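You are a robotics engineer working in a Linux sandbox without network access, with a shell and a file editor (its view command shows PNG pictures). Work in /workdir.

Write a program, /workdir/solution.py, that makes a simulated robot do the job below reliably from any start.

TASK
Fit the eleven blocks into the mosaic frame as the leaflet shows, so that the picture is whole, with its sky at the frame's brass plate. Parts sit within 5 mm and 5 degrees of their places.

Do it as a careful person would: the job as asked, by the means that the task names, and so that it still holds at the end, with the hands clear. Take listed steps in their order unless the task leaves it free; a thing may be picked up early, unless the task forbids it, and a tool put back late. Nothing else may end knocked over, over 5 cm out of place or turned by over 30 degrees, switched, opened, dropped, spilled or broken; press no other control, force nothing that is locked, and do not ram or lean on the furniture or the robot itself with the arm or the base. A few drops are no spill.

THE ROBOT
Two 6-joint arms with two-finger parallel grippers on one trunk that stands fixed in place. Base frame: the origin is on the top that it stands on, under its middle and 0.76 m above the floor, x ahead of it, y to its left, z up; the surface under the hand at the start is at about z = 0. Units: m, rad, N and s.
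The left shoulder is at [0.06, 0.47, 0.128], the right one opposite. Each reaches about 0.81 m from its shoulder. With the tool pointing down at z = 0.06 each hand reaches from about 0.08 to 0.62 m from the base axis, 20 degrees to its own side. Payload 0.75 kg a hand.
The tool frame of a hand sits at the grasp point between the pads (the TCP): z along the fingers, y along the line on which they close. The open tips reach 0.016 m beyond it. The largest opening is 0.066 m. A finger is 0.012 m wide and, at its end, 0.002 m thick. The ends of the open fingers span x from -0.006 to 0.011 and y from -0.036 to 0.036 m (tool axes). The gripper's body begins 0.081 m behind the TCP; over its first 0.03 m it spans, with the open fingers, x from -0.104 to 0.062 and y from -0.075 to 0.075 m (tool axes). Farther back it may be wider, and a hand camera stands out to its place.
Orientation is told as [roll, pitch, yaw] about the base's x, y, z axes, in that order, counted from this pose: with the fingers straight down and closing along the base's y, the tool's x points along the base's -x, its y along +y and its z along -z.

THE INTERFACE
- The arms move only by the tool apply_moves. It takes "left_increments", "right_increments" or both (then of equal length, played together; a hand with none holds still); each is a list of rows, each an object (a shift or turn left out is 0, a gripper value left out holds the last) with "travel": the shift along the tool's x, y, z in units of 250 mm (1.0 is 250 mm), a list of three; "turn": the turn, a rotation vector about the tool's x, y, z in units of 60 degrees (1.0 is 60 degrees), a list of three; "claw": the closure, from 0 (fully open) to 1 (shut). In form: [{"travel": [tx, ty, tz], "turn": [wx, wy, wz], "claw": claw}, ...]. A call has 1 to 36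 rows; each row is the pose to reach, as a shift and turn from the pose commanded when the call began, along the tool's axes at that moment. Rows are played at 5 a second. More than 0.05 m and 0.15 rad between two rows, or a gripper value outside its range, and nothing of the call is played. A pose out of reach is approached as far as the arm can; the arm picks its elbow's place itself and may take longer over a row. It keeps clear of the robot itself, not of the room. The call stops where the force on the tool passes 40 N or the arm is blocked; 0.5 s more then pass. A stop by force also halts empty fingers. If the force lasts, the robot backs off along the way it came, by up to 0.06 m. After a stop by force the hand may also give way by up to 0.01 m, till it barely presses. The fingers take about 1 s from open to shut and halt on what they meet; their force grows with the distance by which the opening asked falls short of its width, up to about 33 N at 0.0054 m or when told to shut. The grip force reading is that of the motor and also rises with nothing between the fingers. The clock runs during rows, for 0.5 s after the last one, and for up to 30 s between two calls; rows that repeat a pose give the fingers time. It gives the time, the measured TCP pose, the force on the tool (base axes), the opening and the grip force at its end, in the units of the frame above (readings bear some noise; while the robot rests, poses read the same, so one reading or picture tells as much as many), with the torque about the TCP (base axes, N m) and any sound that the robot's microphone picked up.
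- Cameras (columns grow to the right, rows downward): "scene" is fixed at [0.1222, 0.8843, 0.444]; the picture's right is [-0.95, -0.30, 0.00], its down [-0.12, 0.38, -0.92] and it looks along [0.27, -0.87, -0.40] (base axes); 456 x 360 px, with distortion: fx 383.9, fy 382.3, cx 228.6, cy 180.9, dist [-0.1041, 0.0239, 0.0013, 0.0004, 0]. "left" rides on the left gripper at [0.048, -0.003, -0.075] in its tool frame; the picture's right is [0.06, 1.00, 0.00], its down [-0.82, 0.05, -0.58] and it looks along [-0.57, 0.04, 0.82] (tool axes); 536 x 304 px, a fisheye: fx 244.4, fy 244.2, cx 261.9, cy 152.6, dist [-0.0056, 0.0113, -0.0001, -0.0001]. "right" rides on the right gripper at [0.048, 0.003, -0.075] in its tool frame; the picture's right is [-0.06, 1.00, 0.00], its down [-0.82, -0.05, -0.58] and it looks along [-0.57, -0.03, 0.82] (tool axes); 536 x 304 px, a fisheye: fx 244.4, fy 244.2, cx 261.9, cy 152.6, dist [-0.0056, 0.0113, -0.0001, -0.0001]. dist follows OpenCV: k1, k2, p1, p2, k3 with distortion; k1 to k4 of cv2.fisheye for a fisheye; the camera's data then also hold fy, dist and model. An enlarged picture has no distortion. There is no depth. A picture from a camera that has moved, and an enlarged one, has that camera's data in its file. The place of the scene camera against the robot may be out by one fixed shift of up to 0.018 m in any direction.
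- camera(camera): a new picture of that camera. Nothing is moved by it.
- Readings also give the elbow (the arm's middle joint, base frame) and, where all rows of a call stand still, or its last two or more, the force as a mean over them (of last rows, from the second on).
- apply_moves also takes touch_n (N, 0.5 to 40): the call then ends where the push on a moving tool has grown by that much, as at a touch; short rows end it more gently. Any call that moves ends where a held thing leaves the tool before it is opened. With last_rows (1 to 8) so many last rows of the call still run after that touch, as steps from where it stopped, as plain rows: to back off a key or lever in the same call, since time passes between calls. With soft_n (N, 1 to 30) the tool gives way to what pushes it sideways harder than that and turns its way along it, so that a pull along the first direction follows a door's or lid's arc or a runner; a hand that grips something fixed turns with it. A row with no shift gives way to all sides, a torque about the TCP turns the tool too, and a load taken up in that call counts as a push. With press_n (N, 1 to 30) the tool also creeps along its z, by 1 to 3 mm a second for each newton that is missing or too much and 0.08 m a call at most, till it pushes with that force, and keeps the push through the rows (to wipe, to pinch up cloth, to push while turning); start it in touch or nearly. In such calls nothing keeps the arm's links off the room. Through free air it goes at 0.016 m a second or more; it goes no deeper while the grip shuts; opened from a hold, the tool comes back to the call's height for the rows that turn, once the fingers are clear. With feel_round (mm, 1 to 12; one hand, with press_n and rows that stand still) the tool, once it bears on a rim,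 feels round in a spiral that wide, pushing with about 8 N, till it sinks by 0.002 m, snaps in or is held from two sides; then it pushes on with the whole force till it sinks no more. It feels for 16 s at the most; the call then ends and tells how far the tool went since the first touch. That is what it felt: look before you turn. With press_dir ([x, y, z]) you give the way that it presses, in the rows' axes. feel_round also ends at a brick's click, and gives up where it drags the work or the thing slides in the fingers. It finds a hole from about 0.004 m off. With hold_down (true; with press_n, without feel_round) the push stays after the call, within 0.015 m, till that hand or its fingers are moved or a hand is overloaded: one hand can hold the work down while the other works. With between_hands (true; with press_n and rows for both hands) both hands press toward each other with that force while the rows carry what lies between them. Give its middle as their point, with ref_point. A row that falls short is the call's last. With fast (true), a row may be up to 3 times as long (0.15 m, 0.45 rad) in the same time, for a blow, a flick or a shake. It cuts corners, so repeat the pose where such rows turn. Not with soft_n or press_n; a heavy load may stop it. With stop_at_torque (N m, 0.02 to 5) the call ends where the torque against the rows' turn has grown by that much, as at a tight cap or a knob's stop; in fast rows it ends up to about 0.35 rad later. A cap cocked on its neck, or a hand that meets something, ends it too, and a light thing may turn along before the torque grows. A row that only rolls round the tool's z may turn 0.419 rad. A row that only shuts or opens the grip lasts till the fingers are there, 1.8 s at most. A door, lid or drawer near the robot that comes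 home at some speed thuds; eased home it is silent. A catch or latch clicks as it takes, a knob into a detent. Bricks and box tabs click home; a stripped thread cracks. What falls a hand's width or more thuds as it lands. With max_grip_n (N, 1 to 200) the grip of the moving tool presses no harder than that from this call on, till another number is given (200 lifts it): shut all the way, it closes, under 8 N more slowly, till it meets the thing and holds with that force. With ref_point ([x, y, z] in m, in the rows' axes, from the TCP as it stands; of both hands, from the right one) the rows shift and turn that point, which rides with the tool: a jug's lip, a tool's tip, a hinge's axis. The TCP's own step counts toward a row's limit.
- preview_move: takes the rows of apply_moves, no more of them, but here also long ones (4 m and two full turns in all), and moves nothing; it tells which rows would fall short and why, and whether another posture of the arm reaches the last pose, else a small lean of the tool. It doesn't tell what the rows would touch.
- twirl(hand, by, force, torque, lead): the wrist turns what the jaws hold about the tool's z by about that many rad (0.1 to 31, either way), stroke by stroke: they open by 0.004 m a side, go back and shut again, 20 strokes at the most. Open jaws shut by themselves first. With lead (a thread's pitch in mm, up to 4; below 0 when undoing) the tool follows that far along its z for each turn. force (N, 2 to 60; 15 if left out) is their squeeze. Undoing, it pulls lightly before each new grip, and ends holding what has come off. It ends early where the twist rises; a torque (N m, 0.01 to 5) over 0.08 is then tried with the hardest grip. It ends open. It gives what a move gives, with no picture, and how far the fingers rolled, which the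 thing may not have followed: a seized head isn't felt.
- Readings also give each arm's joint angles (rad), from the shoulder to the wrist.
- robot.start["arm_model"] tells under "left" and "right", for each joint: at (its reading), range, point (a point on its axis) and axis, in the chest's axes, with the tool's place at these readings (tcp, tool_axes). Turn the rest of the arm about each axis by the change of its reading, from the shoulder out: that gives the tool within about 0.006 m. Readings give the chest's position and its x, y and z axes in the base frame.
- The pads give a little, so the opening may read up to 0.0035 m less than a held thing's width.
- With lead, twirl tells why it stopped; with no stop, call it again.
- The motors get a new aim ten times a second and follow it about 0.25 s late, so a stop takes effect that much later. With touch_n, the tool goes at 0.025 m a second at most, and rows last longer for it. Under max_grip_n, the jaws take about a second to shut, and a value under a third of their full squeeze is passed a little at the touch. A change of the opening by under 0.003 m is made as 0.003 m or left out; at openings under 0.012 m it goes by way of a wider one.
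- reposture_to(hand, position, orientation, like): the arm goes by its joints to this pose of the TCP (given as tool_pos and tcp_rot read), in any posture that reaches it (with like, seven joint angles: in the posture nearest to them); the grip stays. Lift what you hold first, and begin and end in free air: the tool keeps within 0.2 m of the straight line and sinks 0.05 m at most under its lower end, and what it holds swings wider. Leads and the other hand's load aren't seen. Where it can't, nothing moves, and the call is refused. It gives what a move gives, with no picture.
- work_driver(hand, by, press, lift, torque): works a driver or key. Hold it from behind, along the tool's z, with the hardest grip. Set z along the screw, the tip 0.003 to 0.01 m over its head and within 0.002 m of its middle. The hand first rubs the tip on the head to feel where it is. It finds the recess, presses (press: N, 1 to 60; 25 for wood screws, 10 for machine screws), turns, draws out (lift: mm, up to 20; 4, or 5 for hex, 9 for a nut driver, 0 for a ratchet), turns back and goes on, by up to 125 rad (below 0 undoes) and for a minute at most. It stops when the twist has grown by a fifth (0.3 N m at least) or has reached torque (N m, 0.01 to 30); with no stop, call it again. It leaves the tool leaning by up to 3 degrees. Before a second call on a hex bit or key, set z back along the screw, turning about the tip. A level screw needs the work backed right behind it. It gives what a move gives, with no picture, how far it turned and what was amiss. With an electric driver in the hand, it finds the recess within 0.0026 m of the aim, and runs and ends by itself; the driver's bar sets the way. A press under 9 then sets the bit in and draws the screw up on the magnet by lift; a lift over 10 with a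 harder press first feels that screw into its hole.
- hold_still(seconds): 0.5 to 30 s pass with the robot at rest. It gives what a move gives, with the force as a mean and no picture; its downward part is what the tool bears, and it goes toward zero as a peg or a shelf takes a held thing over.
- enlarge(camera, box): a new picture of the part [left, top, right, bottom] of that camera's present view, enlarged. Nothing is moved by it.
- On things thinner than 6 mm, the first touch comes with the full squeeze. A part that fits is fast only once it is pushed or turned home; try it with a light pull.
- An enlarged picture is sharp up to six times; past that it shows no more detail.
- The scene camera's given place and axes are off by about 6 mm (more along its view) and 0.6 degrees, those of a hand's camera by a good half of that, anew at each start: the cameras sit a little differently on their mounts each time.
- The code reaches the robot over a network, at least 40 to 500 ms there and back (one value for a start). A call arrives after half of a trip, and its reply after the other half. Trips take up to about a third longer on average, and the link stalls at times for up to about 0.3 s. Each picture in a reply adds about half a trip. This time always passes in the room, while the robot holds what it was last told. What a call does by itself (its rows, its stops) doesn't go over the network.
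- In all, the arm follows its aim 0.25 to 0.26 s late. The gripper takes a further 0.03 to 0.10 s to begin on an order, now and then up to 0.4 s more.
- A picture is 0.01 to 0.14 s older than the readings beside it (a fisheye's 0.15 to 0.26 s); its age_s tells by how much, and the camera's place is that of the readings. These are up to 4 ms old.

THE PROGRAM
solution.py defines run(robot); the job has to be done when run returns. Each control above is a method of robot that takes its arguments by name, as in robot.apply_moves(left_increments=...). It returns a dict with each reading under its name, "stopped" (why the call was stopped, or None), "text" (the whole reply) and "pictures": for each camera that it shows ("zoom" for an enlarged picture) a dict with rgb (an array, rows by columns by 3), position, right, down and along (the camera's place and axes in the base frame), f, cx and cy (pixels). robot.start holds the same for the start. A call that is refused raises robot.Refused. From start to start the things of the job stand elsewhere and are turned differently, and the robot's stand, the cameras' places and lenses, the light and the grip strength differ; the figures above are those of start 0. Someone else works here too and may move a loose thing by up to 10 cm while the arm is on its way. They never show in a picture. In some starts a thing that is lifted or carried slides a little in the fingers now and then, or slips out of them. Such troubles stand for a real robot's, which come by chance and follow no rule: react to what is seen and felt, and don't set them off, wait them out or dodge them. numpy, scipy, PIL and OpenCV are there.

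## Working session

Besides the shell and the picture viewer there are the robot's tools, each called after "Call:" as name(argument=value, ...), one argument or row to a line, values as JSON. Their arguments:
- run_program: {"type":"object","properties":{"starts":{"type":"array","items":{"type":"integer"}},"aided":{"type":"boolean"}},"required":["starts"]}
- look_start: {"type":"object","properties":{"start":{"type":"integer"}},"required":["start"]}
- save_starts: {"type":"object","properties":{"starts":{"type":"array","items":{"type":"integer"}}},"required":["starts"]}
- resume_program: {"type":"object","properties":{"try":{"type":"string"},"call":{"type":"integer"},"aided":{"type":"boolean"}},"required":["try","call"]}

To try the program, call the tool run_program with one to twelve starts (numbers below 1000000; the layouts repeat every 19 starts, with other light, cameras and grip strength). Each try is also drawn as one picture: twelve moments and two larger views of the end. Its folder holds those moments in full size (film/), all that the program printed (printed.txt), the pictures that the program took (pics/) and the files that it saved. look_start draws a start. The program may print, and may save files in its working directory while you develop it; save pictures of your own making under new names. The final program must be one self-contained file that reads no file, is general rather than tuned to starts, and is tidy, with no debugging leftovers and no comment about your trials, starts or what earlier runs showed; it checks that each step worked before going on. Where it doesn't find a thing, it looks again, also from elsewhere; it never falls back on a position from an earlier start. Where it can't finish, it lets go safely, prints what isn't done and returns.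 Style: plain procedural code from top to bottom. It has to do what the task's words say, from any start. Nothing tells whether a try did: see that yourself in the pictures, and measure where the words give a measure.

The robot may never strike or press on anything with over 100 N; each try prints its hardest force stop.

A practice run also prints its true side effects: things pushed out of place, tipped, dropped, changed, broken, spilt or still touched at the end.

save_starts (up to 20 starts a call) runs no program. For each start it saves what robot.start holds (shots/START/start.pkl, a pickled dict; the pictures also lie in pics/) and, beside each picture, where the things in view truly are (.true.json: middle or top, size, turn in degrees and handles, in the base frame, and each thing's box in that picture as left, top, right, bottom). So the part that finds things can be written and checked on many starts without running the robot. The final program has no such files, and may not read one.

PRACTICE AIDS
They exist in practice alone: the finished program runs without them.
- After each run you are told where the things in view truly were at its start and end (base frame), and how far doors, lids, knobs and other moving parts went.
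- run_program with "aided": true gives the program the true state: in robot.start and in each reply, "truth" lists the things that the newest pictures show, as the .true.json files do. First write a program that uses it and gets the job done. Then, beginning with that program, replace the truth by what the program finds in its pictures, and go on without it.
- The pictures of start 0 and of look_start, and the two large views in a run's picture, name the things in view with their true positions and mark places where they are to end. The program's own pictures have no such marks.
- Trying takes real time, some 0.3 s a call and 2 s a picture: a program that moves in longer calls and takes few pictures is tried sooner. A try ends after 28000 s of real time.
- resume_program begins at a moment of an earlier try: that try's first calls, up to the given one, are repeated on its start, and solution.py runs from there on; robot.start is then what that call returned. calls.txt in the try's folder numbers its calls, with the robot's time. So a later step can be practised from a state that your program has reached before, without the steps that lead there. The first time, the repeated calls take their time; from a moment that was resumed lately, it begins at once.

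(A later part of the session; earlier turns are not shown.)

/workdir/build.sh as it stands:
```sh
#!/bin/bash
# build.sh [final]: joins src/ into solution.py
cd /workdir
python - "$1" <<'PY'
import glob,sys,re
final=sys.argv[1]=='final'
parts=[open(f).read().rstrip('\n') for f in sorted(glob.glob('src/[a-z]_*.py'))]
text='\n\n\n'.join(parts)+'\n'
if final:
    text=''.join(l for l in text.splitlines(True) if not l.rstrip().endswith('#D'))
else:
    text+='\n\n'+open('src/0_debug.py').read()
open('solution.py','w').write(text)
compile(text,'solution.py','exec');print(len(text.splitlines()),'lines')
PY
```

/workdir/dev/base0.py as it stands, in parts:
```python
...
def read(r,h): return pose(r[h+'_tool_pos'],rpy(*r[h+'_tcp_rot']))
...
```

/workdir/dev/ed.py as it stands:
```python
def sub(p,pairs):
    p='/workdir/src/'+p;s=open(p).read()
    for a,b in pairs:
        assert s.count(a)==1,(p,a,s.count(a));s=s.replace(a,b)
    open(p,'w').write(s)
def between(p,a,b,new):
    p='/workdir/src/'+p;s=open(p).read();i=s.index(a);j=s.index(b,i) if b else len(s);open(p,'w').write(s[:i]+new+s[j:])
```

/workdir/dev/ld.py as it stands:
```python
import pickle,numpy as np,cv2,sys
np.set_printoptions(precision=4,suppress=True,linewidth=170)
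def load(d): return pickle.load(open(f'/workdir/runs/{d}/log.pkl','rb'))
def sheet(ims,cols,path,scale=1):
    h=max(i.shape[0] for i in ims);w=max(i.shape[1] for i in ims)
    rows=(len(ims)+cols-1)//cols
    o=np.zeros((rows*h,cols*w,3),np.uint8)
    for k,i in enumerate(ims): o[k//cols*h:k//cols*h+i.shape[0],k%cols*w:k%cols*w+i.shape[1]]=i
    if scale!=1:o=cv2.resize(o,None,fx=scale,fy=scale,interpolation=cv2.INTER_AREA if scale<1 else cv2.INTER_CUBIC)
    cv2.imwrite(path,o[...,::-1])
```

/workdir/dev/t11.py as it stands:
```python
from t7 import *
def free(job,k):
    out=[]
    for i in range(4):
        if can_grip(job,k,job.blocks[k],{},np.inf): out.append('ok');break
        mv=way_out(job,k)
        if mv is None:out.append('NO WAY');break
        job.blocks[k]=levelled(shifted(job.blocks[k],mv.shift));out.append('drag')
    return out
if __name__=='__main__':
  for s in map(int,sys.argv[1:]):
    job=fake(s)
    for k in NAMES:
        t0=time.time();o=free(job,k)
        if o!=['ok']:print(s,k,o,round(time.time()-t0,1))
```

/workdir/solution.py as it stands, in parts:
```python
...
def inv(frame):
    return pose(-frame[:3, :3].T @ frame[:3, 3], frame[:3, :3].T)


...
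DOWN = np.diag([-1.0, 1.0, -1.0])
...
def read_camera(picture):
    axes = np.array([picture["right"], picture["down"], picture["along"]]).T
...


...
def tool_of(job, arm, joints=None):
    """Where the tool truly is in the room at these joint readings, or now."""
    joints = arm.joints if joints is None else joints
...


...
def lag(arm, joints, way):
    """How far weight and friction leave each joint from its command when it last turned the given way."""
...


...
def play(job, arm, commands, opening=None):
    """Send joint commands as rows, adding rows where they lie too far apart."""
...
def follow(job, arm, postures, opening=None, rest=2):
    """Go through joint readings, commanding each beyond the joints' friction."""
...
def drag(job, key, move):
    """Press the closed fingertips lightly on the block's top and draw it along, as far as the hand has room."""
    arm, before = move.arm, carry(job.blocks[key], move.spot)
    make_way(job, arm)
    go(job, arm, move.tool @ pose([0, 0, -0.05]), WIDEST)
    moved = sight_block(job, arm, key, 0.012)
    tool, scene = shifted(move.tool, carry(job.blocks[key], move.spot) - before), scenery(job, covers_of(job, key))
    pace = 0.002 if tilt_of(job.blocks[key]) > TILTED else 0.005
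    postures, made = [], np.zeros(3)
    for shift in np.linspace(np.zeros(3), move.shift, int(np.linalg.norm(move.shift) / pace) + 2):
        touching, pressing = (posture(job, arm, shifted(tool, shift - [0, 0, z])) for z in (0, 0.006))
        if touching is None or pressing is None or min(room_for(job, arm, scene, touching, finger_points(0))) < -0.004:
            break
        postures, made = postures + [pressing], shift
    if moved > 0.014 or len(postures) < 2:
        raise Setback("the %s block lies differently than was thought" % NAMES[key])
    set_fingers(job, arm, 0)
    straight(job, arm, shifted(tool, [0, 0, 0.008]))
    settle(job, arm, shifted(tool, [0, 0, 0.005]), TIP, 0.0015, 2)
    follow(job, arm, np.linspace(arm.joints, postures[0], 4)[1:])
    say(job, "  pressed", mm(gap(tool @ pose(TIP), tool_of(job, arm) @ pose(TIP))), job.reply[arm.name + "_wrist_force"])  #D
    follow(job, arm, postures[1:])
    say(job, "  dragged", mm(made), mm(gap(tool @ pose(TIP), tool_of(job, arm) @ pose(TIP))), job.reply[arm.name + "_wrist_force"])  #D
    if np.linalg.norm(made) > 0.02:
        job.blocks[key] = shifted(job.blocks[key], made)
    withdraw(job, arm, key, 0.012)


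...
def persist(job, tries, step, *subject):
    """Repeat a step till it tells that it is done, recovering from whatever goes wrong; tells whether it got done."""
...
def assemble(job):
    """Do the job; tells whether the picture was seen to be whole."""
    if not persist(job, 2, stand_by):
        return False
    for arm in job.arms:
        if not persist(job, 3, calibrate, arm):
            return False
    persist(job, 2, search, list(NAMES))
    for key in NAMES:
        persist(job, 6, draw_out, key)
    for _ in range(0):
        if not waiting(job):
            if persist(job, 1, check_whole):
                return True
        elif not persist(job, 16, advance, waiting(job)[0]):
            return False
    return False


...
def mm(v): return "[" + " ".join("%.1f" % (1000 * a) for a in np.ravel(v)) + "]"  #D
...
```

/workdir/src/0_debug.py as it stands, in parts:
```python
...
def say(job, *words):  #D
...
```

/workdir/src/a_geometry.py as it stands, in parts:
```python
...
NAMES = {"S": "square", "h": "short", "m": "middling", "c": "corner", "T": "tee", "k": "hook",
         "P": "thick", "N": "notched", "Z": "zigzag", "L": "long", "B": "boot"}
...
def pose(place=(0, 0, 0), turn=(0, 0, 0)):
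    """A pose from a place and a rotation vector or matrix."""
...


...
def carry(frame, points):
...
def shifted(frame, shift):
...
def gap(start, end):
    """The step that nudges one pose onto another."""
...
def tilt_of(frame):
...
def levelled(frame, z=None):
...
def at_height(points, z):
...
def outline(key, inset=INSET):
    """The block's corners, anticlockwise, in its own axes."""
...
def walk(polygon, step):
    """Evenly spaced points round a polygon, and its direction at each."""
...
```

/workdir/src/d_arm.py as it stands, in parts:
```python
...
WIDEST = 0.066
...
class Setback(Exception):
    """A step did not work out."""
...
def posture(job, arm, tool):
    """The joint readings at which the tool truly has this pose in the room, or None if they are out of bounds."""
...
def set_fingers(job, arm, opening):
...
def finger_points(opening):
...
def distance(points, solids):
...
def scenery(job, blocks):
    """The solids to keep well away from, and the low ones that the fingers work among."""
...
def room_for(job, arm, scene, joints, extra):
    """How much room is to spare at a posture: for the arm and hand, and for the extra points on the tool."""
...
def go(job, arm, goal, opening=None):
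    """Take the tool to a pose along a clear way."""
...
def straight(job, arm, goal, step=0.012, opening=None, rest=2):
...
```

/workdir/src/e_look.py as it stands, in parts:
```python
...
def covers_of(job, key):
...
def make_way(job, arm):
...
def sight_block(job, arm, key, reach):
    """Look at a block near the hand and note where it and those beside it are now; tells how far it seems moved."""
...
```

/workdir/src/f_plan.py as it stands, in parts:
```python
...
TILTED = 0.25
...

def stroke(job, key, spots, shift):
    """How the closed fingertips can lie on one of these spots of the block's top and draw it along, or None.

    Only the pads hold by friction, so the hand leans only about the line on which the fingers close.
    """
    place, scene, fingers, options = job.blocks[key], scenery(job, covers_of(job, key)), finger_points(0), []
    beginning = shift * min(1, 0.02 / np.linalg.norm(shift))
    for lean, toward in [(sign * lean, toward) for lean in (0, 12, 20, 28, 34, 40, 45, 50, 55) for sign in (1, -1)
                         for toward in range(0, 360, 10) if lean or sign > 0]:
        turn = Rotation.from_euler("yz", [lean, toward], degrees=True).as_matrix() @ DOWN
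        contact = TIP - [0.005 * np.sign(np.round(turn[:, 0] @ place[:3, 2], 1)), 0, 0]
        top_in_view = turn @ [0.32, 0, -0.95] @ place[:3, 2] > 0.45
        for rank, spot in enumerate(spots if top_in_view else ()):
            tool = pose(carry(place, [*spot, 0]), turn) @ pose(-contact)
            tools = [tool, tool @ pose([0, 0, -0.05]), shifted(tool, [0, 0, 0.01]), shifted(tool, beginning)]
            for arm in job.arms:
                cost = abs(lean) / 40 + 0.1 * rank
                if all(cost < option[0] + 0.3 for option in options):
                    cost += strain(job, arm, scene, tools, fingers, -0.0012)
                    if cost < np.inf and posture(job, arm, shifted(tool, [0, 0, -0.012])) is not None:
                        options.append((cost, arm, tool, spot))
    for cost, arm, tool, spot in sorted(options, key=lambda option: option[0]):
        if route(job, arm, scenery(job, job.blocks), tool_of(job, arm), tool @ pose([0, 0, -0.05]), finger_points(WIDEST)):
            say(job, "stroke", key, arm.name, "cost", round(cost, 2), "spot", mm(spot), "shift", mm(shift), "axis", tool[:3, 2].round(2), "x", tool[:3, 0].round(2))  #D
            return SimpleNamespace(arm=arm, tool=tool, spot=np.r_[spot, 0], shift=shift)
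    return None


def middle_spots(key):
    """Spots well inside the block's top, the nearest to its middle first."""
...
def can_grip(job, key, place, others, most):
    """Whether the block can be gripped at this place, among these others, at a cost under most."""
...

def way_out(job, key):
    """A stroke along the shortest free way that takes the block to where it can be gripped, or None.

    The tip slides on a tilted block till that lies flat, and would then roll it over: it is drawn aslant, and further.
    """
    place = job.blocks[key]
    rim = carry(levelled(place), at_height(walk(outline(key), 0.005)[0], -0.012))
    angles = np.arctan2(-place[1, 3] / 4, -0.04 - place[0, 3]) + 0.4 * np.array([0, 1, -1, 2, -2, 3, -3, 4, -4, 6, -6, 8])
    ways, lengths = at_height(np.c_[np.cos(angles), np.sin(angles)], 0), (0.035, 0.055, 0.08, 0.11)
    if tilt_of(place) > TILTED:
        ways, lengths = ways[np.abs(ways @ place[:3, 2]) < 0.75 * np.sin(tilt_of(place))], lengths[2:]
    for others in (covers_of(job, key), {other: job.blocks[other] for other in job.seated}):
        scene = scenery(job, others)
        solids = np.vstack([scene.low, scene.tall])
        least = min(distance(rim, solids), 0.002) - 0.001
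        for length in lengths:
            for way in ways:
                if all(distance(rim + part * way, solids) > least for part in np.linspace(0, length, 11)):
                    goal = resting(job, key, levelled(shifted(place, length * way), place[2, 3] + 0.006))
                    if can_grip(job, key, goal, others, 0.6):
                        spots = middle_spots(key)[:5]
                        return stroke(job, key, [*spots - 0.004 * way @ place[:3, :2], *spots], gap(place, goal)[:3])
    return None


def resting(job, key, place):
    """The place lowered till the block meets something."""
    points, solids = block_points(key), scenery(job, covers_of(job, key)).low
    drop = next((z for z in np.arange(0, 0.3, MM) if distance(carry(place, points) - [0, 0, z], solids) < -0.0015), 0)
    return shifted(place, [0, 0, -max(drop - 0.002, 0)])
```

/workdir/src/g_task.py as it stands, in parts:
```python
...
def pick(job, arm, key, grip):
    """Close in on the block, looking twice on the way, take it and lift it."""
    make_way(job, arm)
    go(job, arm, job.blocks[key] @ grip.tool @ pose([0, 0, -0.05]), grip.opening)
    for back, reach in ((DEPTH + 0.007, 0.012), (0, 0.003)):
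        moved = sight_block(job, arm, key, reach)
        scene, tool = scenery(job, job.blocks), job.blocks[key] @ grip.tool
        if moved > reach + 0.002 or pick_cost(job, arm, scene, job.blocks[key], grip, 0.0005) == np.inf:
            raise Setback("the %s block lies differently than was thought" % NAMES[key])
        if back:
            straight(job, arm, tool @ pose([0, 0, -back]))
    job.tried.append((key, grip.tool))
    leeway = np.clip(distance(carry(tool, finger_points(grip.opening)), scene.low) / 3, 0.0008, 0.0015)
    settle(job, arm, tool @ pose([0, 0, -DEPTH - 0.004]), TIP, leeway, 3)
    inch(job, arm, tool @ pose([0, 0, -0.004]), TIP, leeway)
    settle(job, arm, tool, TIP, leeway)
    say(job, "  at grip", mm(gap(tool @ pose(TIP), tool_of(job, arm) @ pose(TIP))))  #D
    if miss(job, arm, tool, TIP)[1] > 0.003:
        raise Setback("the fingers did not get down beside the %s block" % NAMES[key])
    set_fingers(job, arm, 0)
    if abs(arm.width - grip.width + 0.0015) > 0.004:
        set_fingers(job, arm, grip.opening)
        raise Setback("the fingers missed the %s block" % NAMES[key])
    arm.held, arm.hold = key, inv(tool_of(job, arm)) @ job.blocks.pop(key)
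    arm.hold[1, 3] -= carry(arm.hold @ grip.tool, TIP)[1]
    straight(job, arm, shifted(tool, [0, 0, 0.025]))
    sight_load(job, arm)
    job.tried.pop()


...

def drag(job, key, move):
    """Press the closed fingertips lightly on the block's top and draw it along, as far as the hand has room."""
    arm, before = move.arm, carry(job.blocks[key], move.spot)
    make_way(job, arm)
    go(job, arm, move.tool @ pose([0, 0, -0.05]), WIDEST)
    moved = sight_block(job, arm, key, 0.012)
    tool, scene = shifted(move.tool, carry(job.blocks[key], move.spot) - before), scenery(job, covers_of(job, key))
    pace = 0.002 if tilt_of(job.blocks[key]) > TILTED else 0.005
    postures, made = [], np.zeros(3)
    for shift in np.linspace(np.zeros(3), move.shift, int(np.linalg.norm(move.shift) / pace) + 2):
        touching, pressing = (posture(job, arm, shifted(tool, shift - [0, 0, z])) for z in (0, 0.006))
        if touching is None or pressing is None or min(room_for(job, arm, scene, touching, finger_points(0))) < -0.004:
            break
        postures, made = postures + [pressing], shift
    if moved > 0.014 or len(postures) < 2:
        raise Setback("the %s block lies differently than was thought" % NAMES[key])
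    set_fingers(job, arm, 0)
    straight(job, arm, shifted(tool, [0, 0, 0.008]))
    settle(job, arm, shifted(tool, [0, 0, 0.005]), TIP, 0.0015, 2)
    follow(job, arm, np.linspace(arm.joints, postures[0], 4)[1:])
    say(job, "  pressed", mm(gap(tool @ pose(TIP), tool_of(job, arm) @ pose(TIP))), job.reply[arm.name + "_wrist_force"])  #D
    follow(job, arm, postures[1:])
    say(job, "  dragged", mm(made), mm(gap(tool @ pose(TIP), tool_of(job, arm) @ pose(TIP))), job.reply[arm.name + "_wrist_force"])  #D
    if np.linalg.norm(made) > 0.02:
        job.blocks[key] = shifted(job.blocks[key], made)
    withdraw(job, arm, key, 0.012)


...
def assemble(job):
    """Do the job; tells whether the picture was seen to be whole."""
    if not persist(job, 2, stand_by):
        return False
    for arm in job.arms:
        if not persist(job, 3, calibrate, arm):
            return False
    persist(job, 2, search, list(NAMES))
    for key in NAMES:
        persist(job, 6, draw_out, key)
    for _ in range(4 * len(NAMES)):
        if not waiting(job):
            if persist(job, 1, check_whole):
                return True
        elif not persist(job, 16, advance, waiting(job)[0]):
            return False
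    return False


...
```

```bash
cd /workdir/dev && python3 - <<'E'
from ed import *
between('f_plan.py','def way_out','def resting','''def way_out(job, key):
    """A stroke along the shortest free way that takes the block to where it can be gripped, or None.

    A tilted block is pressed flat near its upper edge. Drawn straight on from there it would roll over, so it goes aslant.
    """
    place = job.blocks[key]
    rim = carry(levelled(place), at_height(walk(outline(key), 0.005)[0], -0.012))
    angles = np.arctan2(-place[1, 3] / 4, -0.04 - place[0, 3]) + 0.4 * np.array([0, 1, -1, 2, -2, 3, -3, 4, -4, 6, -6, 8])
    ways, lengths, tilted = np.c_[np.cos(angles), np.sin(angles), 0 * angles], (0.035, 0.055, 0.08, 0.11), tilt_of(place) > TILTED
    uphill = place[2, :2] / np.sin(max(tilt_of(place), TILTED))
    if tilted:
        ways, lengths = ways[np.abs(ways @ place[:3, :2] @ uphill) < 0.7], lengths[1:]
    for others in (covers_of(job, key), {other: job.blocks[other] for other in job.seated}):
        scene = scenery(job, others)
        solids = np.vstack([scene.low, scene.tall])
        least = min(distance(rim, solids), 0.002) - 0.001
        for length in lengths:
            for way in ways:
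                if all(distance(rim + part * way, solids) > least for part in np.linspace(0, length, 11)):
                    goal = resting(job, key, levelled(shifted(place, length * way), place[2, 3] + 0.006))
                    aside = 0.006 * uphill if tilted else -0.004 * way @ place[:3, :2]
                    shift, spots = gap(place, goal)[:3] - [0, 0, place[2, :2] @ aside], middle_spots(key)[:5]
                    move = can_grip(job, key, goal, others, 0.6) and stroke(
                        job, key, [*spots + aside, *spots], shift, 0.055 if tilted else 0.02)
                    if move:
                        return move
    return None


''')
sub('f_plan.py',[("def stroke(job, key, spots, shift):","def stroke(job, key, spots, shift, least=0.02):"),
('''draw it along, or None.

    Only''','''draw it along, or None.

    The hand must have room for at least the given length of the shift. Only'''),
("min(1, 0.02 / np.linalg.norm(shift))","min(1, least / np.linalg.norm(shift))"),
("options.append((cost, arm, tool, spot))","options.append((cost, arm, tool, spot, contact, np.radians(lean)))"),
("for cost, arm, tool, spot in sorted(options","for cost, arm, tool, spot, contact, lean in sorted(options"),
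("spot=np.r_[spot, 0], shift=shift)","spot=np.r_[spot, 0], shift=shift, contact=contact, lean=lean)"),
])
between('g_task.py','def drag','    set_fingers(job, arm, 0)\n    straight(job, arm, shifted(tool, [0, 0, 0.008]))','''def stroke_postures(job, key, move, tool):
    """The postures of a stroke, as far as the hand has room, and the shift that they make.

    The pads hold better the steeper they stand, so the hand straightens up where it can.
    """
    arm, scene, postures, made, lean = move.arm, scenery(job, covers_of(job, key)), [], np.zeros(3), move.lean
    for shift in np.linspace(np.zeros(3), move.shift, int(np.linalg.norm(move.shift) / 0.002) + 2):
        for less, needed in ((0.03 * np.sign(lean) * (abs(lean) > 0.3 and len(postures) > 0), -0.001), (0, -0.004)):
            there = shifted(tool @ pose(move.contact, [0, lean - less - move.lean, 0]) @ pose(-move.contact), shift)
            touching, pressing = posture(job, arm, there), posture(job, arm, shifted(there, [0, 0, -0.006]))
            if (touching is not None and pressing is not None
                    and min(room_for(job, arm, scene, touching, finger_points(0))) > needed):
                postures, made, lean = postures + [pressing], shift, lean - less
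                break
        else:
            break
    say(job, "  lean", round(np.degrees(move.lean)), round(np.degrees(lean)))  #D
    return postures, made


def drag(job, key, move):
    """Press the closed fingertips lightly on the block's top and draw it along."""
    arm, before = move.arm, carry(job.blocks[key], move.spot)
    make_way(job, arm)
    go(job, arm, move.tool @ pose([0, 0, -0.05]), WIDEST)
    moved = sight_block(job, arm, key, 0.012)
    tool = shifted(move.tool, carry(job.blocks[key], move.spot) - before)
    postures, made = stroke_postures(job, key, move, tool)
    if moved > 0.014 or len(postures) < 2:
        raise Setback("the %s block lies differently than was thought" % NAMES[key])
''')
E
cd .. && ./build.sh && cd dev && time python3 t11.py 1 3 7 13 14 15
```

```text
1851 lines
stroke m right cost 1.53 spot [-6.0 14.0] shift [-74.5 80.9 2.7] axis [ 0.6  -0.22 -0.77] x [ 0.72 -0.26  0.64]
1 m ['drag', 'ok'] 5.9
stroke P right cost 0.8 spot [10.2 1.2] shift [-33.7 9.6 0.0] axis [ 0.47 -0.   -0.88] x [ 0.88 -0.    0.47]
3 P ['drag', 'ok'] 3.0
stroke m right cost 1.0 spot [-4.0 -0.1] shift [-80.0 1.1 0.0] axis [ 0.63 -0.11 -0.77] x [ 0.75 -0.13  0.64]
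7 m ['drag', 'ok'] 6.4
stroke m right cost 0.5 spot [3.4 -2.1] shift [-30.8 16.6 0.0] axis [ 0.34 -0.06 -0.94] x [ 0.93 -0.16  0.34]
13 m ['drag', 'ok'] 2.2
stroke m right cost 1.82 spot [-2.8 -25.1] shift [-49.1 24.8 0.3] axis [ 0.56 -0.32 -0.77] x [ 0.66 -0.38  0.64]
14 m ['drag', 'ok'] 6.9
stroke h right cost 2.09 spot [0.5 -10.0] shift [-79.7 6.8 0.0] axis [ 0.59  0.49 -0.64] x [0.49 0.41 0.77]
15 h ['drag', 'ok'] 5.2
real	0m31.126s
user	0m31.217s
sys	0m0.072s
```

```bash
cd /workdir && sed -i 's/len(postures) > 0), -0.001)/len(postures) > 0), 0.004)/; s/and min(room_for(job, arm, scene, touching, finger_points(0))) > needed):/and (room_for(job, arm, scene, touching, finger_points(0)) > np.array([needed, -0.004])).all()):/' src/g_task.py && ./build.sh && sed -i 's/for _ in range(4 \* len(NAMES)):/for _ in range(0):/' solution.py && grep -n "range(0)" solution.py
```

```text
1851 lines
1798:    for _ in range(0):
```

Call:
run_program(
  starts=[1,20,77,34],
  aided=true,
)

```text
start 1: the program ran to its end; ended at 281 s after 98 calls; force stops 0; side effects: none; picture: runs/024_start1/film.png
truly, at the start (base frame, m): square mosaic block middle [0.279, -0.428, 0.015], turned 165.0 degrees; short mosaic block middle [0.365, -0.362, 0.019], turned -102.0 degrees; middling mosaic block middle [0.479, -0.317, 0.015], turned 0.0 degrees; corner mosaic block middle [0.267, -0.269, 0.019], turned -126.0 degrees; hook mosaic block middle [0.292, -0.185, 0.019], turned -89.0 degrees; tee mosaic block middle [0.419, 0.17, 0.019], turned 95.0 degrees; notched mosaic block middle [0.275, 0.28, 0.019], turned -67.0 degrees; thick mosaic block middle [0.431, -0.208, 0.019], turned 72.0 degrees; long mosaic block middle [0.269, 0.395, 0.019], turned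 45.0 degrees; zigzag mosaic block middle [0.275, 0.176, 0.019], turned -65.0 degrees; boot mosaic block middle [0.408, 0.273, 0.019], turned 90.0 degrees; drying box door middle [0.501, -0.226, 0.127], turned to -0.0 degrees (shut 0.0, open 110.0); mosaic leaflet middle [0.555, 0.18, 0.143], turned -90.0 degrees; drying box knob middle [0.494, -0.404, 0.08], turned to -35.0 degrees (shut -35.0, open 35.0); mosaic frame middle [0.35, 0.0, 0.021], turned -90.0 degrees; mosaic work board middle [0.35, 0.0, 0.008], turned -90.0 degrees
truly, at the end (base frame, m): square mosaic block middle [0.279, -0.428, 0.015], turned 165.0 degrees; short mosaic block middle [0.365, -0.362, 0.019], turned -102.0 degrees; middling mosaic block middle [0.485, -0.297, 0.014], turned 2.0 degrees; corner mosaic block middle [0.267, -0.269, 0.019], turned -126.0 degrees; hook mosaic block middle [0.292, -0.185, 0.019], turned -89.0 degrees; tee mosaic block middle [0.419, 0.17, 0.019], turned 95.0 degrees; notched mosaic block middle [0.275, 0.28, 0.019], turned -67.0 degrees; thick mosaic block middle [0.423, -0.181, 0.019], turned 68.0 degrees; long mosaic block middle [0.269, 0.395, 0.019], turned 45.0 degrees; zigzag mosaic block middle [0.275, 0.176, 0.019], turned -65.0 degrees; boot mosaic block middle [0.408, 0.273, 0.019], turned 90.0 degrees; paint cup middle [0.42, 0.45, 0.03], turned -90.0 degrees; drying box plug middle [0.42, -0.598, 0.16], turned 180.0 degrees; drying box knob middle [0.494, -0.404, 0.08], turned to -35.0 degrees (shut -35.0, open 35.0); drying box door middle [0.501, -0.226, 0.127], turned to -0.0 degrees (shut 0.0, open 110.0); glue bowl middle [0.42, 0.565, 0.021], turned -90.0 degrees
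truly, parts that move: drying box door turns from 0 (shut) to 110 (open) degrees: -0 at the start, -0 to -0 on the way, -0 at the end; drying box knob turns from -35 (shut) to 35 (open) degrees: -35 at the start, -35 to -35 on the way, -35 at the end
49 SETBACK the middling block is not where it was
Not done: the picture was not seen whole. Blocks not in place: square, short, middling, corner, tee, hook, thick, notched, zigzag, long, boot. Last trouble: the middling block is not where it was.
98 END  worst 0.0 mm 0.0 deg

start 20: the program ran to its end; ended at 588 s after 230 calls; force stops 0; side effects: none; picture: runs/024_start20/film.png
truly, at the start (base frame, m): square mosaic block middle [0.279, -0.428, 0.015], turned 165.0 degrees; short mosaic block middle [0.365, -0.362, 0.019], turned -102.0 degrees; middling mosaic block middle [0.479, -0.317, 0.015], turned 0.0 degrees; corner mosaic block middle [0.267, -0.269, 0.019], turned -126.0 degrees; hook mosaic block middle [0.292, -0.185, 0.019], turned -89.0 degrees; tee mosaic block middle [0.419, 0.17, 0.019], turned 95.0 degrees; notched mosaic block middle [0.275, 0.28, 0.019], turned -67.0 degrees; thick mosaic block middle [0.431, -0.208, 0.019], turned 72.0 degrees; long mosaic block middle [0.269, 0.395, 0.019], turned 45.0 degrees; zigzag mosaic block middle [0.275, 0.176, 0.019], turned -65.0 degrees; boot mosaic block middle [0.408, 0.273, 0.019], turned 90.0 degrees; drying box door middle [0.501, -0.226, 0.127], turned to -0.0 degrees (shut 0.0, open 110.0); mosaic frame middle [0.35, 0.0, 0.021], turned -90.0 degrees; mosaic leaflet middle [0.555, 0.18, 0.143], turned -90.0 degrees; mosaic work board middle [0.35, 0.0, 0.008], turned -90.0 degrees; drying box knob middle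 [0.494, -0.404, 0.08], turned to -35.0 degrees (shut -35.0, open 35.0)
truly, at the end (base frame, m): square mosaic block middle [0.279, -0.428, 0.015], turned 165.0 degrees; short mosaic block middle [0.365, -0.362, 0.019], turned -102.0 degrees; middling mosaic block middle [0.486, -0.318, 0.015], turned -1.0 degrees; corner mosaic block middle [0.267, -0.269, 0.019], turned -126.0 degrees; hook mosaic block middle [0.292, -0.185, 0.019], turned -89.0 degrees; tee mosaic block middle [0.419, 0.17, 0.019], turned 95.0 degrees; notched mosaic block middle [0.275, 0.28, 0.019], turned -67.0 degrees; thick mosaic block middle [0.431, -0.208, 0.019], turned 72.0 degrees; long mosaic block middle [0.269, 0.395, 0.019], turned 45.0 degrees; zigzag mosaic block middle [0.275, 0.176, 0.019], turned -65.0 degrees; boot mosaic block middle [0.408, 0.273, 0.019], turned 90.0 degrees; paint cup middle [0.42, 0.45, 0.03], turned -90.0 degrees; drying box plug middle [0.42, -0.598, 0.16], turned 180.0 degrees; drying box knob middle [0.494, -0.404, 0.08], turned to -35.0 degrees (shut -35.0, open 35.0); drying box door middle [0.501, -0.226, 0.127], turned to -0.0 degrees (shut 0.0, open 110.0); glue bowl middle [0.42, 0.565, 0.021], turned -90.0 degrees
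truly, parts that move: drying box door turns from 0 (shut) to 110 (open) degrees: -0 at the start, -0 to -0 on the way, -0 at the end; drying box knob turns from -35 (shut) to 35 (open) degrees: -35 at the start, -35 to -35 on the way, -35 at the end
168 SETBACK the middling block is not where it was
Not done: the picture was not seen whole. Blocks not in place: square, short, middling, corner, tee, hook, thick, notched, zigzag, long, boot. Last trouble: the middling block is not where it was.
230 END  worst 0.0 mm 0.0 deg

start 77: the program ran to its end; ended at 152 s after 52 calls; force stops 0; side effects: none; picture: runs/024_start77/film.png
truly, at the start (base frame, m): square mosaic block middle [0.279, -0.428, 0.015], turned 165.0 degrees; short mosaic block middle [0.365, -0.362, 0.019], turned -102.0 degrees; middling mosaic block middle [0.479, -0.317, 0.015], turned 0.0 degrees; corner mosaic block middle [0.267, -0.269, 0.019], turned -126.0 degrees; hook mosaic block middle [0.292, -0.185, 0.019], turned -89.0 degrees; tee mosaic block middle [0.419, 0.17, 0.019], turned 95.0 degrees; notched mosaic block middle [0.275, 0.28, 0.019], turned -67.0 degrees; thick mosaic block middle [0.431, -0.208, 0.019], turned 72.0 degrees; long mosaic block middle [0.269, 0.395, 0.019], turned 45.0 degrees; zigzag mosaic block middle [0.275, 0.176, 0.019], turned -65.0 degrees; boot mosaic block middle [0.408, 0.273, 0.019], turned 90.0 degrees; mosaic leaflet middle [0.555, 0.18, 0.143], turned -90.0 degrees; drying box door middle [0.501, -0.226, 0.127], turned to -0.0 degrees (shut 0.0, open 110.0); mosaic frame middle [0.35, 0.0, 0.021], turned -90.0 degrees; mosaic work board middle [0.35, 0.0, 0.008], turned -90.0 degrees; paint cup middle [0.42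, 0.45, 0.03], turned -90.0 degrees
truly, at the end (base frame, m): square mosaic block middle [0.279, -0.428, 0.015], turned 165.0 degrees; short mosaic block middle [0.365, -0.362, 0.019], turned -102.0 degrees; middling mosaic block middle [0.419, -0.248, 0.019], turned 8.0 degrees; corner mosaic block middle [0.267, -0.269, 0.019], turned -126.0 degrees; hook mosaic block middle [0.292, -0.185, 0.019], turned -89.0 degrees; tee mosaic block middle [0.419, 0.17, 0.019], turned 95.0 degrees; notched mosaic block middle [0.275, 0.28, 0.019], turned -67.0 degrees; thick mosaic block middle [0.418, -0.175, 0.019], turned 60.0 degrees; long mosaic block middle [0.269, 0.395, 0.019], turned 45.0 degrees; zigzag mosaic block middle [0.275, 0.176, 0.019], turned -65.0 degrees; boot mosaic block middle [0.408, 0.273, 0.019], turned 90.0 degrees; paint cup middle [0.42, 0.45, 0.03], turned -90.0 degrees; drying box plug middle [0.42, -0.598, 0.16], turned 180.0 degrees; drying box knob middle [0.494, -0.404, 0.08], turned to -35.0 degrees (shut -35.0, open 35.0); drying box door middle [0.501, -0.226, 0.127], turned to -0.0 degrees (shut 0.0, open 110.0); glue bowl middle [0.42, 0.565, 0.021], turned -90.0 degrees
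truly, parts that move: drying box door turns from 0 (shut) to 110 (open) degrees: -0 at the start, -0 to -0 on the way, -0 at the end; drying box knob turns from -35 (shut) to 35 (open) degrees: -35 at the start, -35 to -35 on the way, -35 at the end; drying box fan turns from 0 (shut) to 360 (open) degrees: 0 at the start, 0 to 0 on the way, 0 at the end
Not done: the picture was not seen whole. Blocks not in place: square, short, middling, corner, tee, hook, thick, notched, zigzag, long, boot. Last trouble: none.
52 END  worst 0.0 mm 0.0 deg

start 34: the program ran to its end; ended at 121 s after 43 calls; force stops 0; side effects: none; picture: runs/024_start34/film.png
truly, at the start (base frame, m): square mosaic block middle [0.242, -0.541, 0.01], turned 180.0 degrees; short mosaic block middle [0.467, -0.431, 0.019], turned -88.0 degrees; middling mosaic block middle [0.408, -0.37, 0.019], turned 92.0 degrees; corner mosaic block middle [0.246, -0.396, 0.019], turned -112.0 degrees; hook mosaic block middle [0.292, -0.285, 0.019], turned -89.0 degrees; tee mosaic block middle [0.408, 0.085, 0.019], turned 89.0 degrees; notched mosaic block middle [0.292, 0.173, 0.019], turned -88.0 degrees; thick mosaic block middle [0.408, -0.285, 0.019], turned 91.0 degrees; long mosaic block middle [0.296, 0.272, 0.019], turned 81.0 degrees; zigzag mosaic block middle [0.271, 0.07, 0.019], turned 118.0 degrees; boot mosaic block middle [0.408, 0.173, 0.019], turned 90.0 degrees; mosaic leaflet middle [0.555, 0.08, 0.143], turned -90.0 degrees; drying box door middle [0.501, -0.326, 0.127], turned to -0.0 degrees (shut 0.0, open 110.0); mosaic frame middle [0.35, -0.1, 0.021], turned -90.0 degrees; mosaic work board middle [0.35, -0.1, 0.008], turned -90.0 degrees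; paint cup middle [0.42, 0.35, 0.03], turned -90.0 degrees
truly, at the end (base frame, m): square mosaic block middle [0.242, -0.541, 0.01], turned 180.0 degrees; short mosaic block middle [0.462, -0.43, 0.019], turned -103.0 degrees; middling mosaic block middle [0.408, -0.37, 0.019], turned 92.0 degrees; corner mosaic block middle [0.246, -0.396, 0.019], turned -112.0 degrees; hook mosaic block middle [0.292, -0.285, 0.019], turned -89.0 degrees; tee mosaic block middle [0.408, 0.085, 0.019], turned 89.0 degrees; notched mosaic block middle [0.292, 0.173, 0.019], turned -88.0 degrees; thick mosaic block middle [0.408, -0.285, 0.019], turned 91.0 degrees; long mosaic block middle [0.296, 0.272, 0.019], turned 81.0 degrees; zigzag mosaic block middle [0.271, 0.07, 0.019], turned 118.0 degrees; boot mosaic block middle [0.408, 0.173, 0.019], turned 90.0 degrees; drying box door middle [0.501, -0.326, 0.127], turned to -0.0 degrees (shut 0.0, open 110.0); paint cup middle [0.42, 0.35, 0.03], turned -90.0 degrees; glue bowl middle [0.42, 0.465, 0.021], turned -90.0 degrees; drying box knob middle [0.494, -0.504, 0.08], turned to -35.0 degrees (shut -35.0, open 35.0); bead jar lid middle [0.57, 0.36, 0.087], turned -90.0 degrees
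truly, parts that move: drying box door turns from 0 (shut) to 110 (open) degrees: -0 at the start, -0 to -0 on the way, -0 at the end; drying box knob turns from -35 (shut) to 35 (open) degrees: -35 at the start, -35 to -35 on the way, -35 at the end
Not done: the picture was not seen whole. Blocks not in place: square, short, middling, corner, tee, hook, thick, notched, zigzag, long, boot. Last trouble: none.
43 END  worst 0.0 mm 0.0 deg
```

```bash
cd /workdir && for s in 1 20 77 34; do echo "== $s"; grep -E "stroke|pressed|dragged|sight [mh]|SETBACK|lean" runs/024_start$s/say.txt | head -12 | cut -c1-150; done; cat > dev/watch.py <<'E'
s=open('/workdir/solution.py').read()
s=s.replace("for _ in range(4 * len(NAMES)):","for _ in range(0):").replace("persist(job, 6, draw_out, key)","persist(job, 1, draw_out, key)")
s=s.replace("    follow(job, arm, postures[1:])\n","""    for i in range(0, len(postures), 2):
        commands = [j - lag(arm, j, np.sign(postures[min(i + 2, len(postures) - 1)] - postures[max(i - 2, 0)])) for j in postures[i:i + 2]]
        play(job, arm, commands)
        if i < 36:
            lens = job.robot.start["pictures"]["scene"]; c = carry(inv(read_camera(lens)), carry(job.room, before)); u, v = c[:2] / c[2] * lens["f"] * 0.985 + [lens["cx"], lens["cy"]]
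            r = job.robot.enlarge(camera="scene", box=[int(u - 30), int(v - 35), int(u + 30), int(v + 15)]); cv2.imwrite("s%02d.png" % i, r["pictures"]["zoom"]["rgb"][:, :, ::-1])
            t = job.truth().get(NAMES[key] + " mosaic block", {})
            r = job.robot.enlarge(camera=arm.name, box=[200, 120, 330, 250]); cv2.imwrite("z%02d.png" % i, r["pictures"]["zoom"]["rgb"][:, :, ::-1])
            t = t or job.truth().get(NAMES[key] + " mosaic block", {})
            say(job, "W", i, mm(carry(tool_of(job, arm), move.contact)), round(np.degrees(tilt_of(tool_of(job, arm) @ pose(turn=DOWN)))), job.reply[arm.name + "_wrist_force"], t.get("centre"), t.get("tilt"), t.get("yaw"))
""")
open('/workdir/solution.py','w').write(s)
E
./build.sh; python3 dev/watch.py
```

```text
== 1
35 105s stroke m right cost 1.41 spot [-6.0 28.2] shift [-73.7 81.7 3.1] axis [ 0.63 -0.11 -0.77] x [ 0.75 -0.13  0.64]
38 120s   sight m 0.7 moved [3.9 0.9 1.9 -14.7 28.3 10.5] off [-0.8 1.6 0.9] yaw -0.1 tilt 30.7/33
38 120s   lean 40 16
42 128s   pressed [2.8 1.3 -1.8 0.4 -12.5 2.3] [-0.7, 1.2, 8.9]
45 142s   dragged [-73.7 81.7 3.1] [-74.4 81.0 -6.0 70.1 421.8 0.0] [4.1, 3.9, -2.8]
49 146s   sight m 0.38 moved [-136.4 40.8 -19.7 -878.0 -246.5 -1263.9] off [-209.0 118.8 -15.9] yaw -84.9 tilt 28.2/36
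49 146s SETBACK the middling block is not where it was
56 164s stroke m right cost 1.21 spot [-6.0 14.5] shift [-74.2 81.2 2.8] axis [ 0.6  -0.22 -0.77] x [ 0.72 -0.26  0.64]
59 181s   sight m 0.7 moved [3.1 -1.0 -1.0 -60.6 17.5 -16.8] off [-0.5 0.9 1.4] yaw -0.7 tilt 33.4/36
59 181s   lean 40 16
63 189s   pressed [2.9 0.7 -1.6 -2.2 -7.7 4.7] [-1.0, 1.3, 10.8]
66 203s   dragged [-74.2 81.2 2.8] [-74.2 80.7 -5.8 141.2 396.1 2.8] [6.1, 5.7, -2.7]
== 20
155 371s stroke m right cost 1.66 spot [-6.0 28.3] shift [-78.6 -76.9 2.8] axis [ 0.63 -0.11 -0.77] x [ 0.75 -0.13  0.64]
158 387s   sight m 0.65 moved [-0.3 1.5 -0.7 -40.1 -22.3 -8.9] off [1.0 0.4 3.8] yaw -0.5 tilt 31.0/33
158 387s   lean 40 31
163 398s   pressed [3.6 0.4 -1.0 6.3 -10.2 0.1] [3.4, 1.1, 6.6]
164 402s   dragged [-19.7 -19.2 0.7] [-16.4 -13.1 1.3 36.1 122.6 14.9] [4.6, 6.1, 4.9]
168 407s   sight m 0.23 moved [-96.3 28.1 2.9 725.4 -395.7 2916.3] off [-116.0 12.6 6.2] yaw 170.2 tilt 13.6/74
168 407s SETBACK the middling block is not where it was
== 77
35 102s stroke m right cost 1.42 spot [-6.0 27.9] shift [-74.1 81.3 3.2] axis [ 0.63 -0.11 -0.77] x [ 0.75 -0.13  0.64]
38 119s   sight m 0.68 moved [2.2 0.8 0.6 -2.6 51.5 4.7] off [0.0 0.8 2.3] yaw -0.3 tilt 31.2/33
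38 119s   lean 40 16
43 127s   pressed [2.8 0.3 -1.2 -0.8 -10.8 2.0] [2.7, -0.2, 6.7]
46 140s   dragged [-74.1 81.3 3.2] [-68.7 77.7 -0.2 75.0 404.5 -7.1] [4.9, 0.3, 1.2]
50 144s   sight m 0.78 moved [10.1 -12.9 0.1 48.9 -543.6 144.5] off [1.1 0.4 0.1] yaw 0.2 tilt 0.0/0
== 34
27 80s stroke h right cost 2.0 spot [0.6 -10.0] shift [-54.8 5.1 -6.0] axis [ 0.66 -0.38 -0.64] x [ 0.56 -0.32  0.77]
31 95s   sight h 0.87 moved [3.7 -0.3 -4.8 -0.1 -0.2 -20.9] off [1.2 -0.9 1.5] yaw 0.3 tilt 0.0/0
31 95s   lean 50 19
35 102s   pressed [4.3 2.8 0.5 2.8 -18.8 8.0] [0.7, 0.1, 10.6]
37 109s   dragged [-54.8 5.1 -6.0] [-53.0 4.5 -14.2 272.5 469.4 -0.6] [-5.5, -1.9, -1.3]
41 114s   sight h 0.84 moved [49.2 -5.0 6.4 0.1 0.7 -269.4] off [0.5 -1.8 1.9] yaw -0.1 tilt 0.0/0
1851 lines
```

Call:
run_program(
  starts=[1],
  aided=true,
)

```text
start 1: the program ran to its end; ended at 182 s after 114 calls; force stops 0; side effects: none; picture: runs/025_start1/film.png
truly, at the start (base frame, m): square mosaic block middle [0.279, -0.428, 0.015], turned 165.0 degrees; short mosaic block middle [0.365, -0.362, 0.019], turned -102.0 degrees; middling mosaic block middle [0.479, -0.317, 0.015], turned 0.0 degrees; corner mosaic block middle [0.267, -0.269, 0.019], turned -126.0 degrees; hook mosaic block middle [0.292, -0.185, 0.019], turned -89.0 degrees; tee mosaic block middle [0.419, 0.17, 0.019], turned 95.0 degrees; notched mosaic block middle [0.275, 0.28, 0.019], turned -67.0 degrees; thick mosaic block middle [0.431, -0.208, 0.019], turned 72.0 degrees; long mosaic block middle [0.269, 0.395, 0.019], turned 45.0 degrees; zigzag mosaic block middle [0.275, 0.176, 0.019], turned -65.0 degrees; boot mosaic block middle [0.408, 0.273, 0.019], turned 90.0 degrees; drying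 box door middle [0.501, -0.226, 0.127], turned to -0.0 degrees (shut 0.0, open 110.0); mosaic leaflet middle [0.555, 0.18, 0.143], turned -90.0 degrees; drying box knob middle [0.494, -0.404, 0.08], turned to -35.0 degrees (shut -35.0, open 35.0); mosaic frame middle [0.35, 0.0, 0.021], turned -90.0 degrees; mosaic work board middle [0.35, 0.0, 0.008], turned -90.0 degrees
truly, at the end (base frame, m): square mosaic block middle [0.279, -0.428, 0.015], turned 165.0 degrees; short mosaic block middle [0.365, -0.362, 0.019], turned -102.0 degrees; middling mosaic block middle [0.479, -0.318, 0.015], turned 0.0 degrees; corner mosaic block middle [0.267, -0.269, 0.019], turned -126.0 degrees; hook mosaic block middle [0.292, -0.185, 0.019], turned -89.0 degrees; tee mosaic block middle [0.419, 0.17, 0.019], turned 95.0 degrees; notched mosaic block middle [0.275, 0.28, 0.019], turned -67.0 degrees; thick mosaic block middle [0.407, -0.179, 0.019], turned 55.0 degrees; long mosaic block middle [0.269, 0.395, 0.019], turned 45.0 degrees; zigzag mosaic block middle [0.275, 0.176, 0.019], turned -65.0 degrees; boot mosaic block middle [0.408, 0.273, 0.019], turned 90.0 degrees; paint cup middle [0.42, 0.45, 0.03], turned -90.0 degrees; drying box plug middle [0.42, -0.598, 0.16], turned 180.0 degrees; drying box knob middle [0.494, -0.404, 0.08], turned to -35.0 degrees (shut -35.0, open 35.0); drying box door middle [0.501, -0.226, 0.127], turned to -0.0 degrees (shut 0.0, open 110.0); glue bowl middle [0.42, 0.565, 0.021], turned -90.0 degrees
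truly, parts that move: drying box door turns from 0 (shut) to 110 (open) degrees: -0 at the start, -0 to -0 on the way, -0 at the end; drying box knob turns from -35 (shut) to 35 (open) degrees: -35 at the start, -35 to -35 on the way, -35 at the end
76 SETBACK the middling block is not where it was
Not done: the picture was not seen whole. Blocks not in place: square, short, middling, corner, tee, hook, thick, notched, zigzag, long, boot. Last trouble: the middling block is not where it was.
78 END  worst 0.0 mm 0.0 deg
```

```bash
cd /workdir && grep -E "stroke|pressed| W " runs/025_start1/say.txt | cut -c1-150; cd dev; python3 -c "
from ld import *
import cv2,glob
ims=[cv2.resize(cv2.imread('../runs/025_start1/%s%02d.png'%(k,i))[:,:,::-1],(268,240)) for r in (0,12) for k in 'sz' for i in range(r,r+12,2)]
sheet(ims,6,'../v/a.png',1)"
```

```text
35 103s stroke m right cost 1.3 spot [-6.0 28.3] shift [-73.6 81.8 3.0] axis [ 0.6  -0.22 -0.77] x [ 0.72 -0.26  0.64]
43 126s   pressed [2.7 0.9 -1.8 7.4 -8.9 -0.3] [0.4, 0.8, 6.9]
44 127s W 0 [130.6 -285.1 26.4] 39 [0.7, -0.4, -1.1] [0.479, -0.317, 0.015] 32 0.0
45 129s W 2 [128.9 -284.7 27.2] 37 [2.3, 0.1, -1.3] [0.479, -0.317, 0.015] 31 0.0
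46 131s W 4 [126.6 -281.6 28.4] 35 [1.2, -0.1, -0.8] [0.478, -0.317, 0.016] 24 0.0
47 133s W 6 [123.8 -278.2 29.0] 34 [0.9, -0.7, 0.8] [0.477, -0.317, 0.018] 14 0.0
48 134s W 8 [120.3 -272.7 29.3] 32 [-0.4, -1.8, 0.4] [0.477, -0.312, 0.03] 17 2.0
49 136s W 10 [116.2 -268.2 28.7] 31 [-0.4, -1.8, -1.3] [0.478, -0.309, 0.034] 23 7.0
50 138s W 12 [113.0 -266.7 24.7] 28 [-1.2, -0.5, 1.7] [0.478, -0.318, 0.015] 33 -1.0
51 140s W 14 [108.4 -265.4 22.2] 26 [-5.8, -5.3, 0.9] [0.479, -0.318, 0.015] 33 0.0
52 141s W 16 [106.1 -263.3 22.5] 25 [-5.3, -5.2, -0.4] [0.479, -0.318, 0.015] 33 0.0
53 143s W 18 [102.9 -260.3 22.6] 23 [-5.4, -4.7, -0.3] [0.479, -0.318, 0.015] 33 0.0
54 145s W 20 [100.7 -256.9 23.4] 21 [-5.9, -5.1, 0.4] [0.479, -0.318, 0.015] 33 0.0
55 146s W 22 [97.4 -253.3 23.2] 19 [-4.6, -3.1, 0.2] [0.479, -0.318, 0.015] 33 0.0
56 148s W 24 [97.3 -252.8 23.1] 19 [-1.5, -3.1, 1.3] [0.479, -0.318, 0.015] 33 0.0
57 150s W 26 [92.9 -249.8 22.7] 18 [-5.4, -5.6, 0.3] [0.479, -0.318, 0.015] 33 0.0
58 152s W 28 [89.4 -244.6 23.2] 16 [-6.5, -4.9, -0.1] [0.479, -0.318, 0.015] 33 0.0
59 153s W 30 [87.7 -242.9 23.6] 16 [7.6, 5.6, -3.2] [0.479, -0.318, 0.015] 33 0.0
60 155s W 32 [86.2 -240.6 23.8] 16 [6.9, 5.2, -2.7] [0.479, -0.318, 0.015] 33 0.0
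61 157s W 34 [83.0 -237.6 24.2] 16 [7.4, 5.9, -3.2] [0.479, -0.318, 0.015] 33 0.0
```

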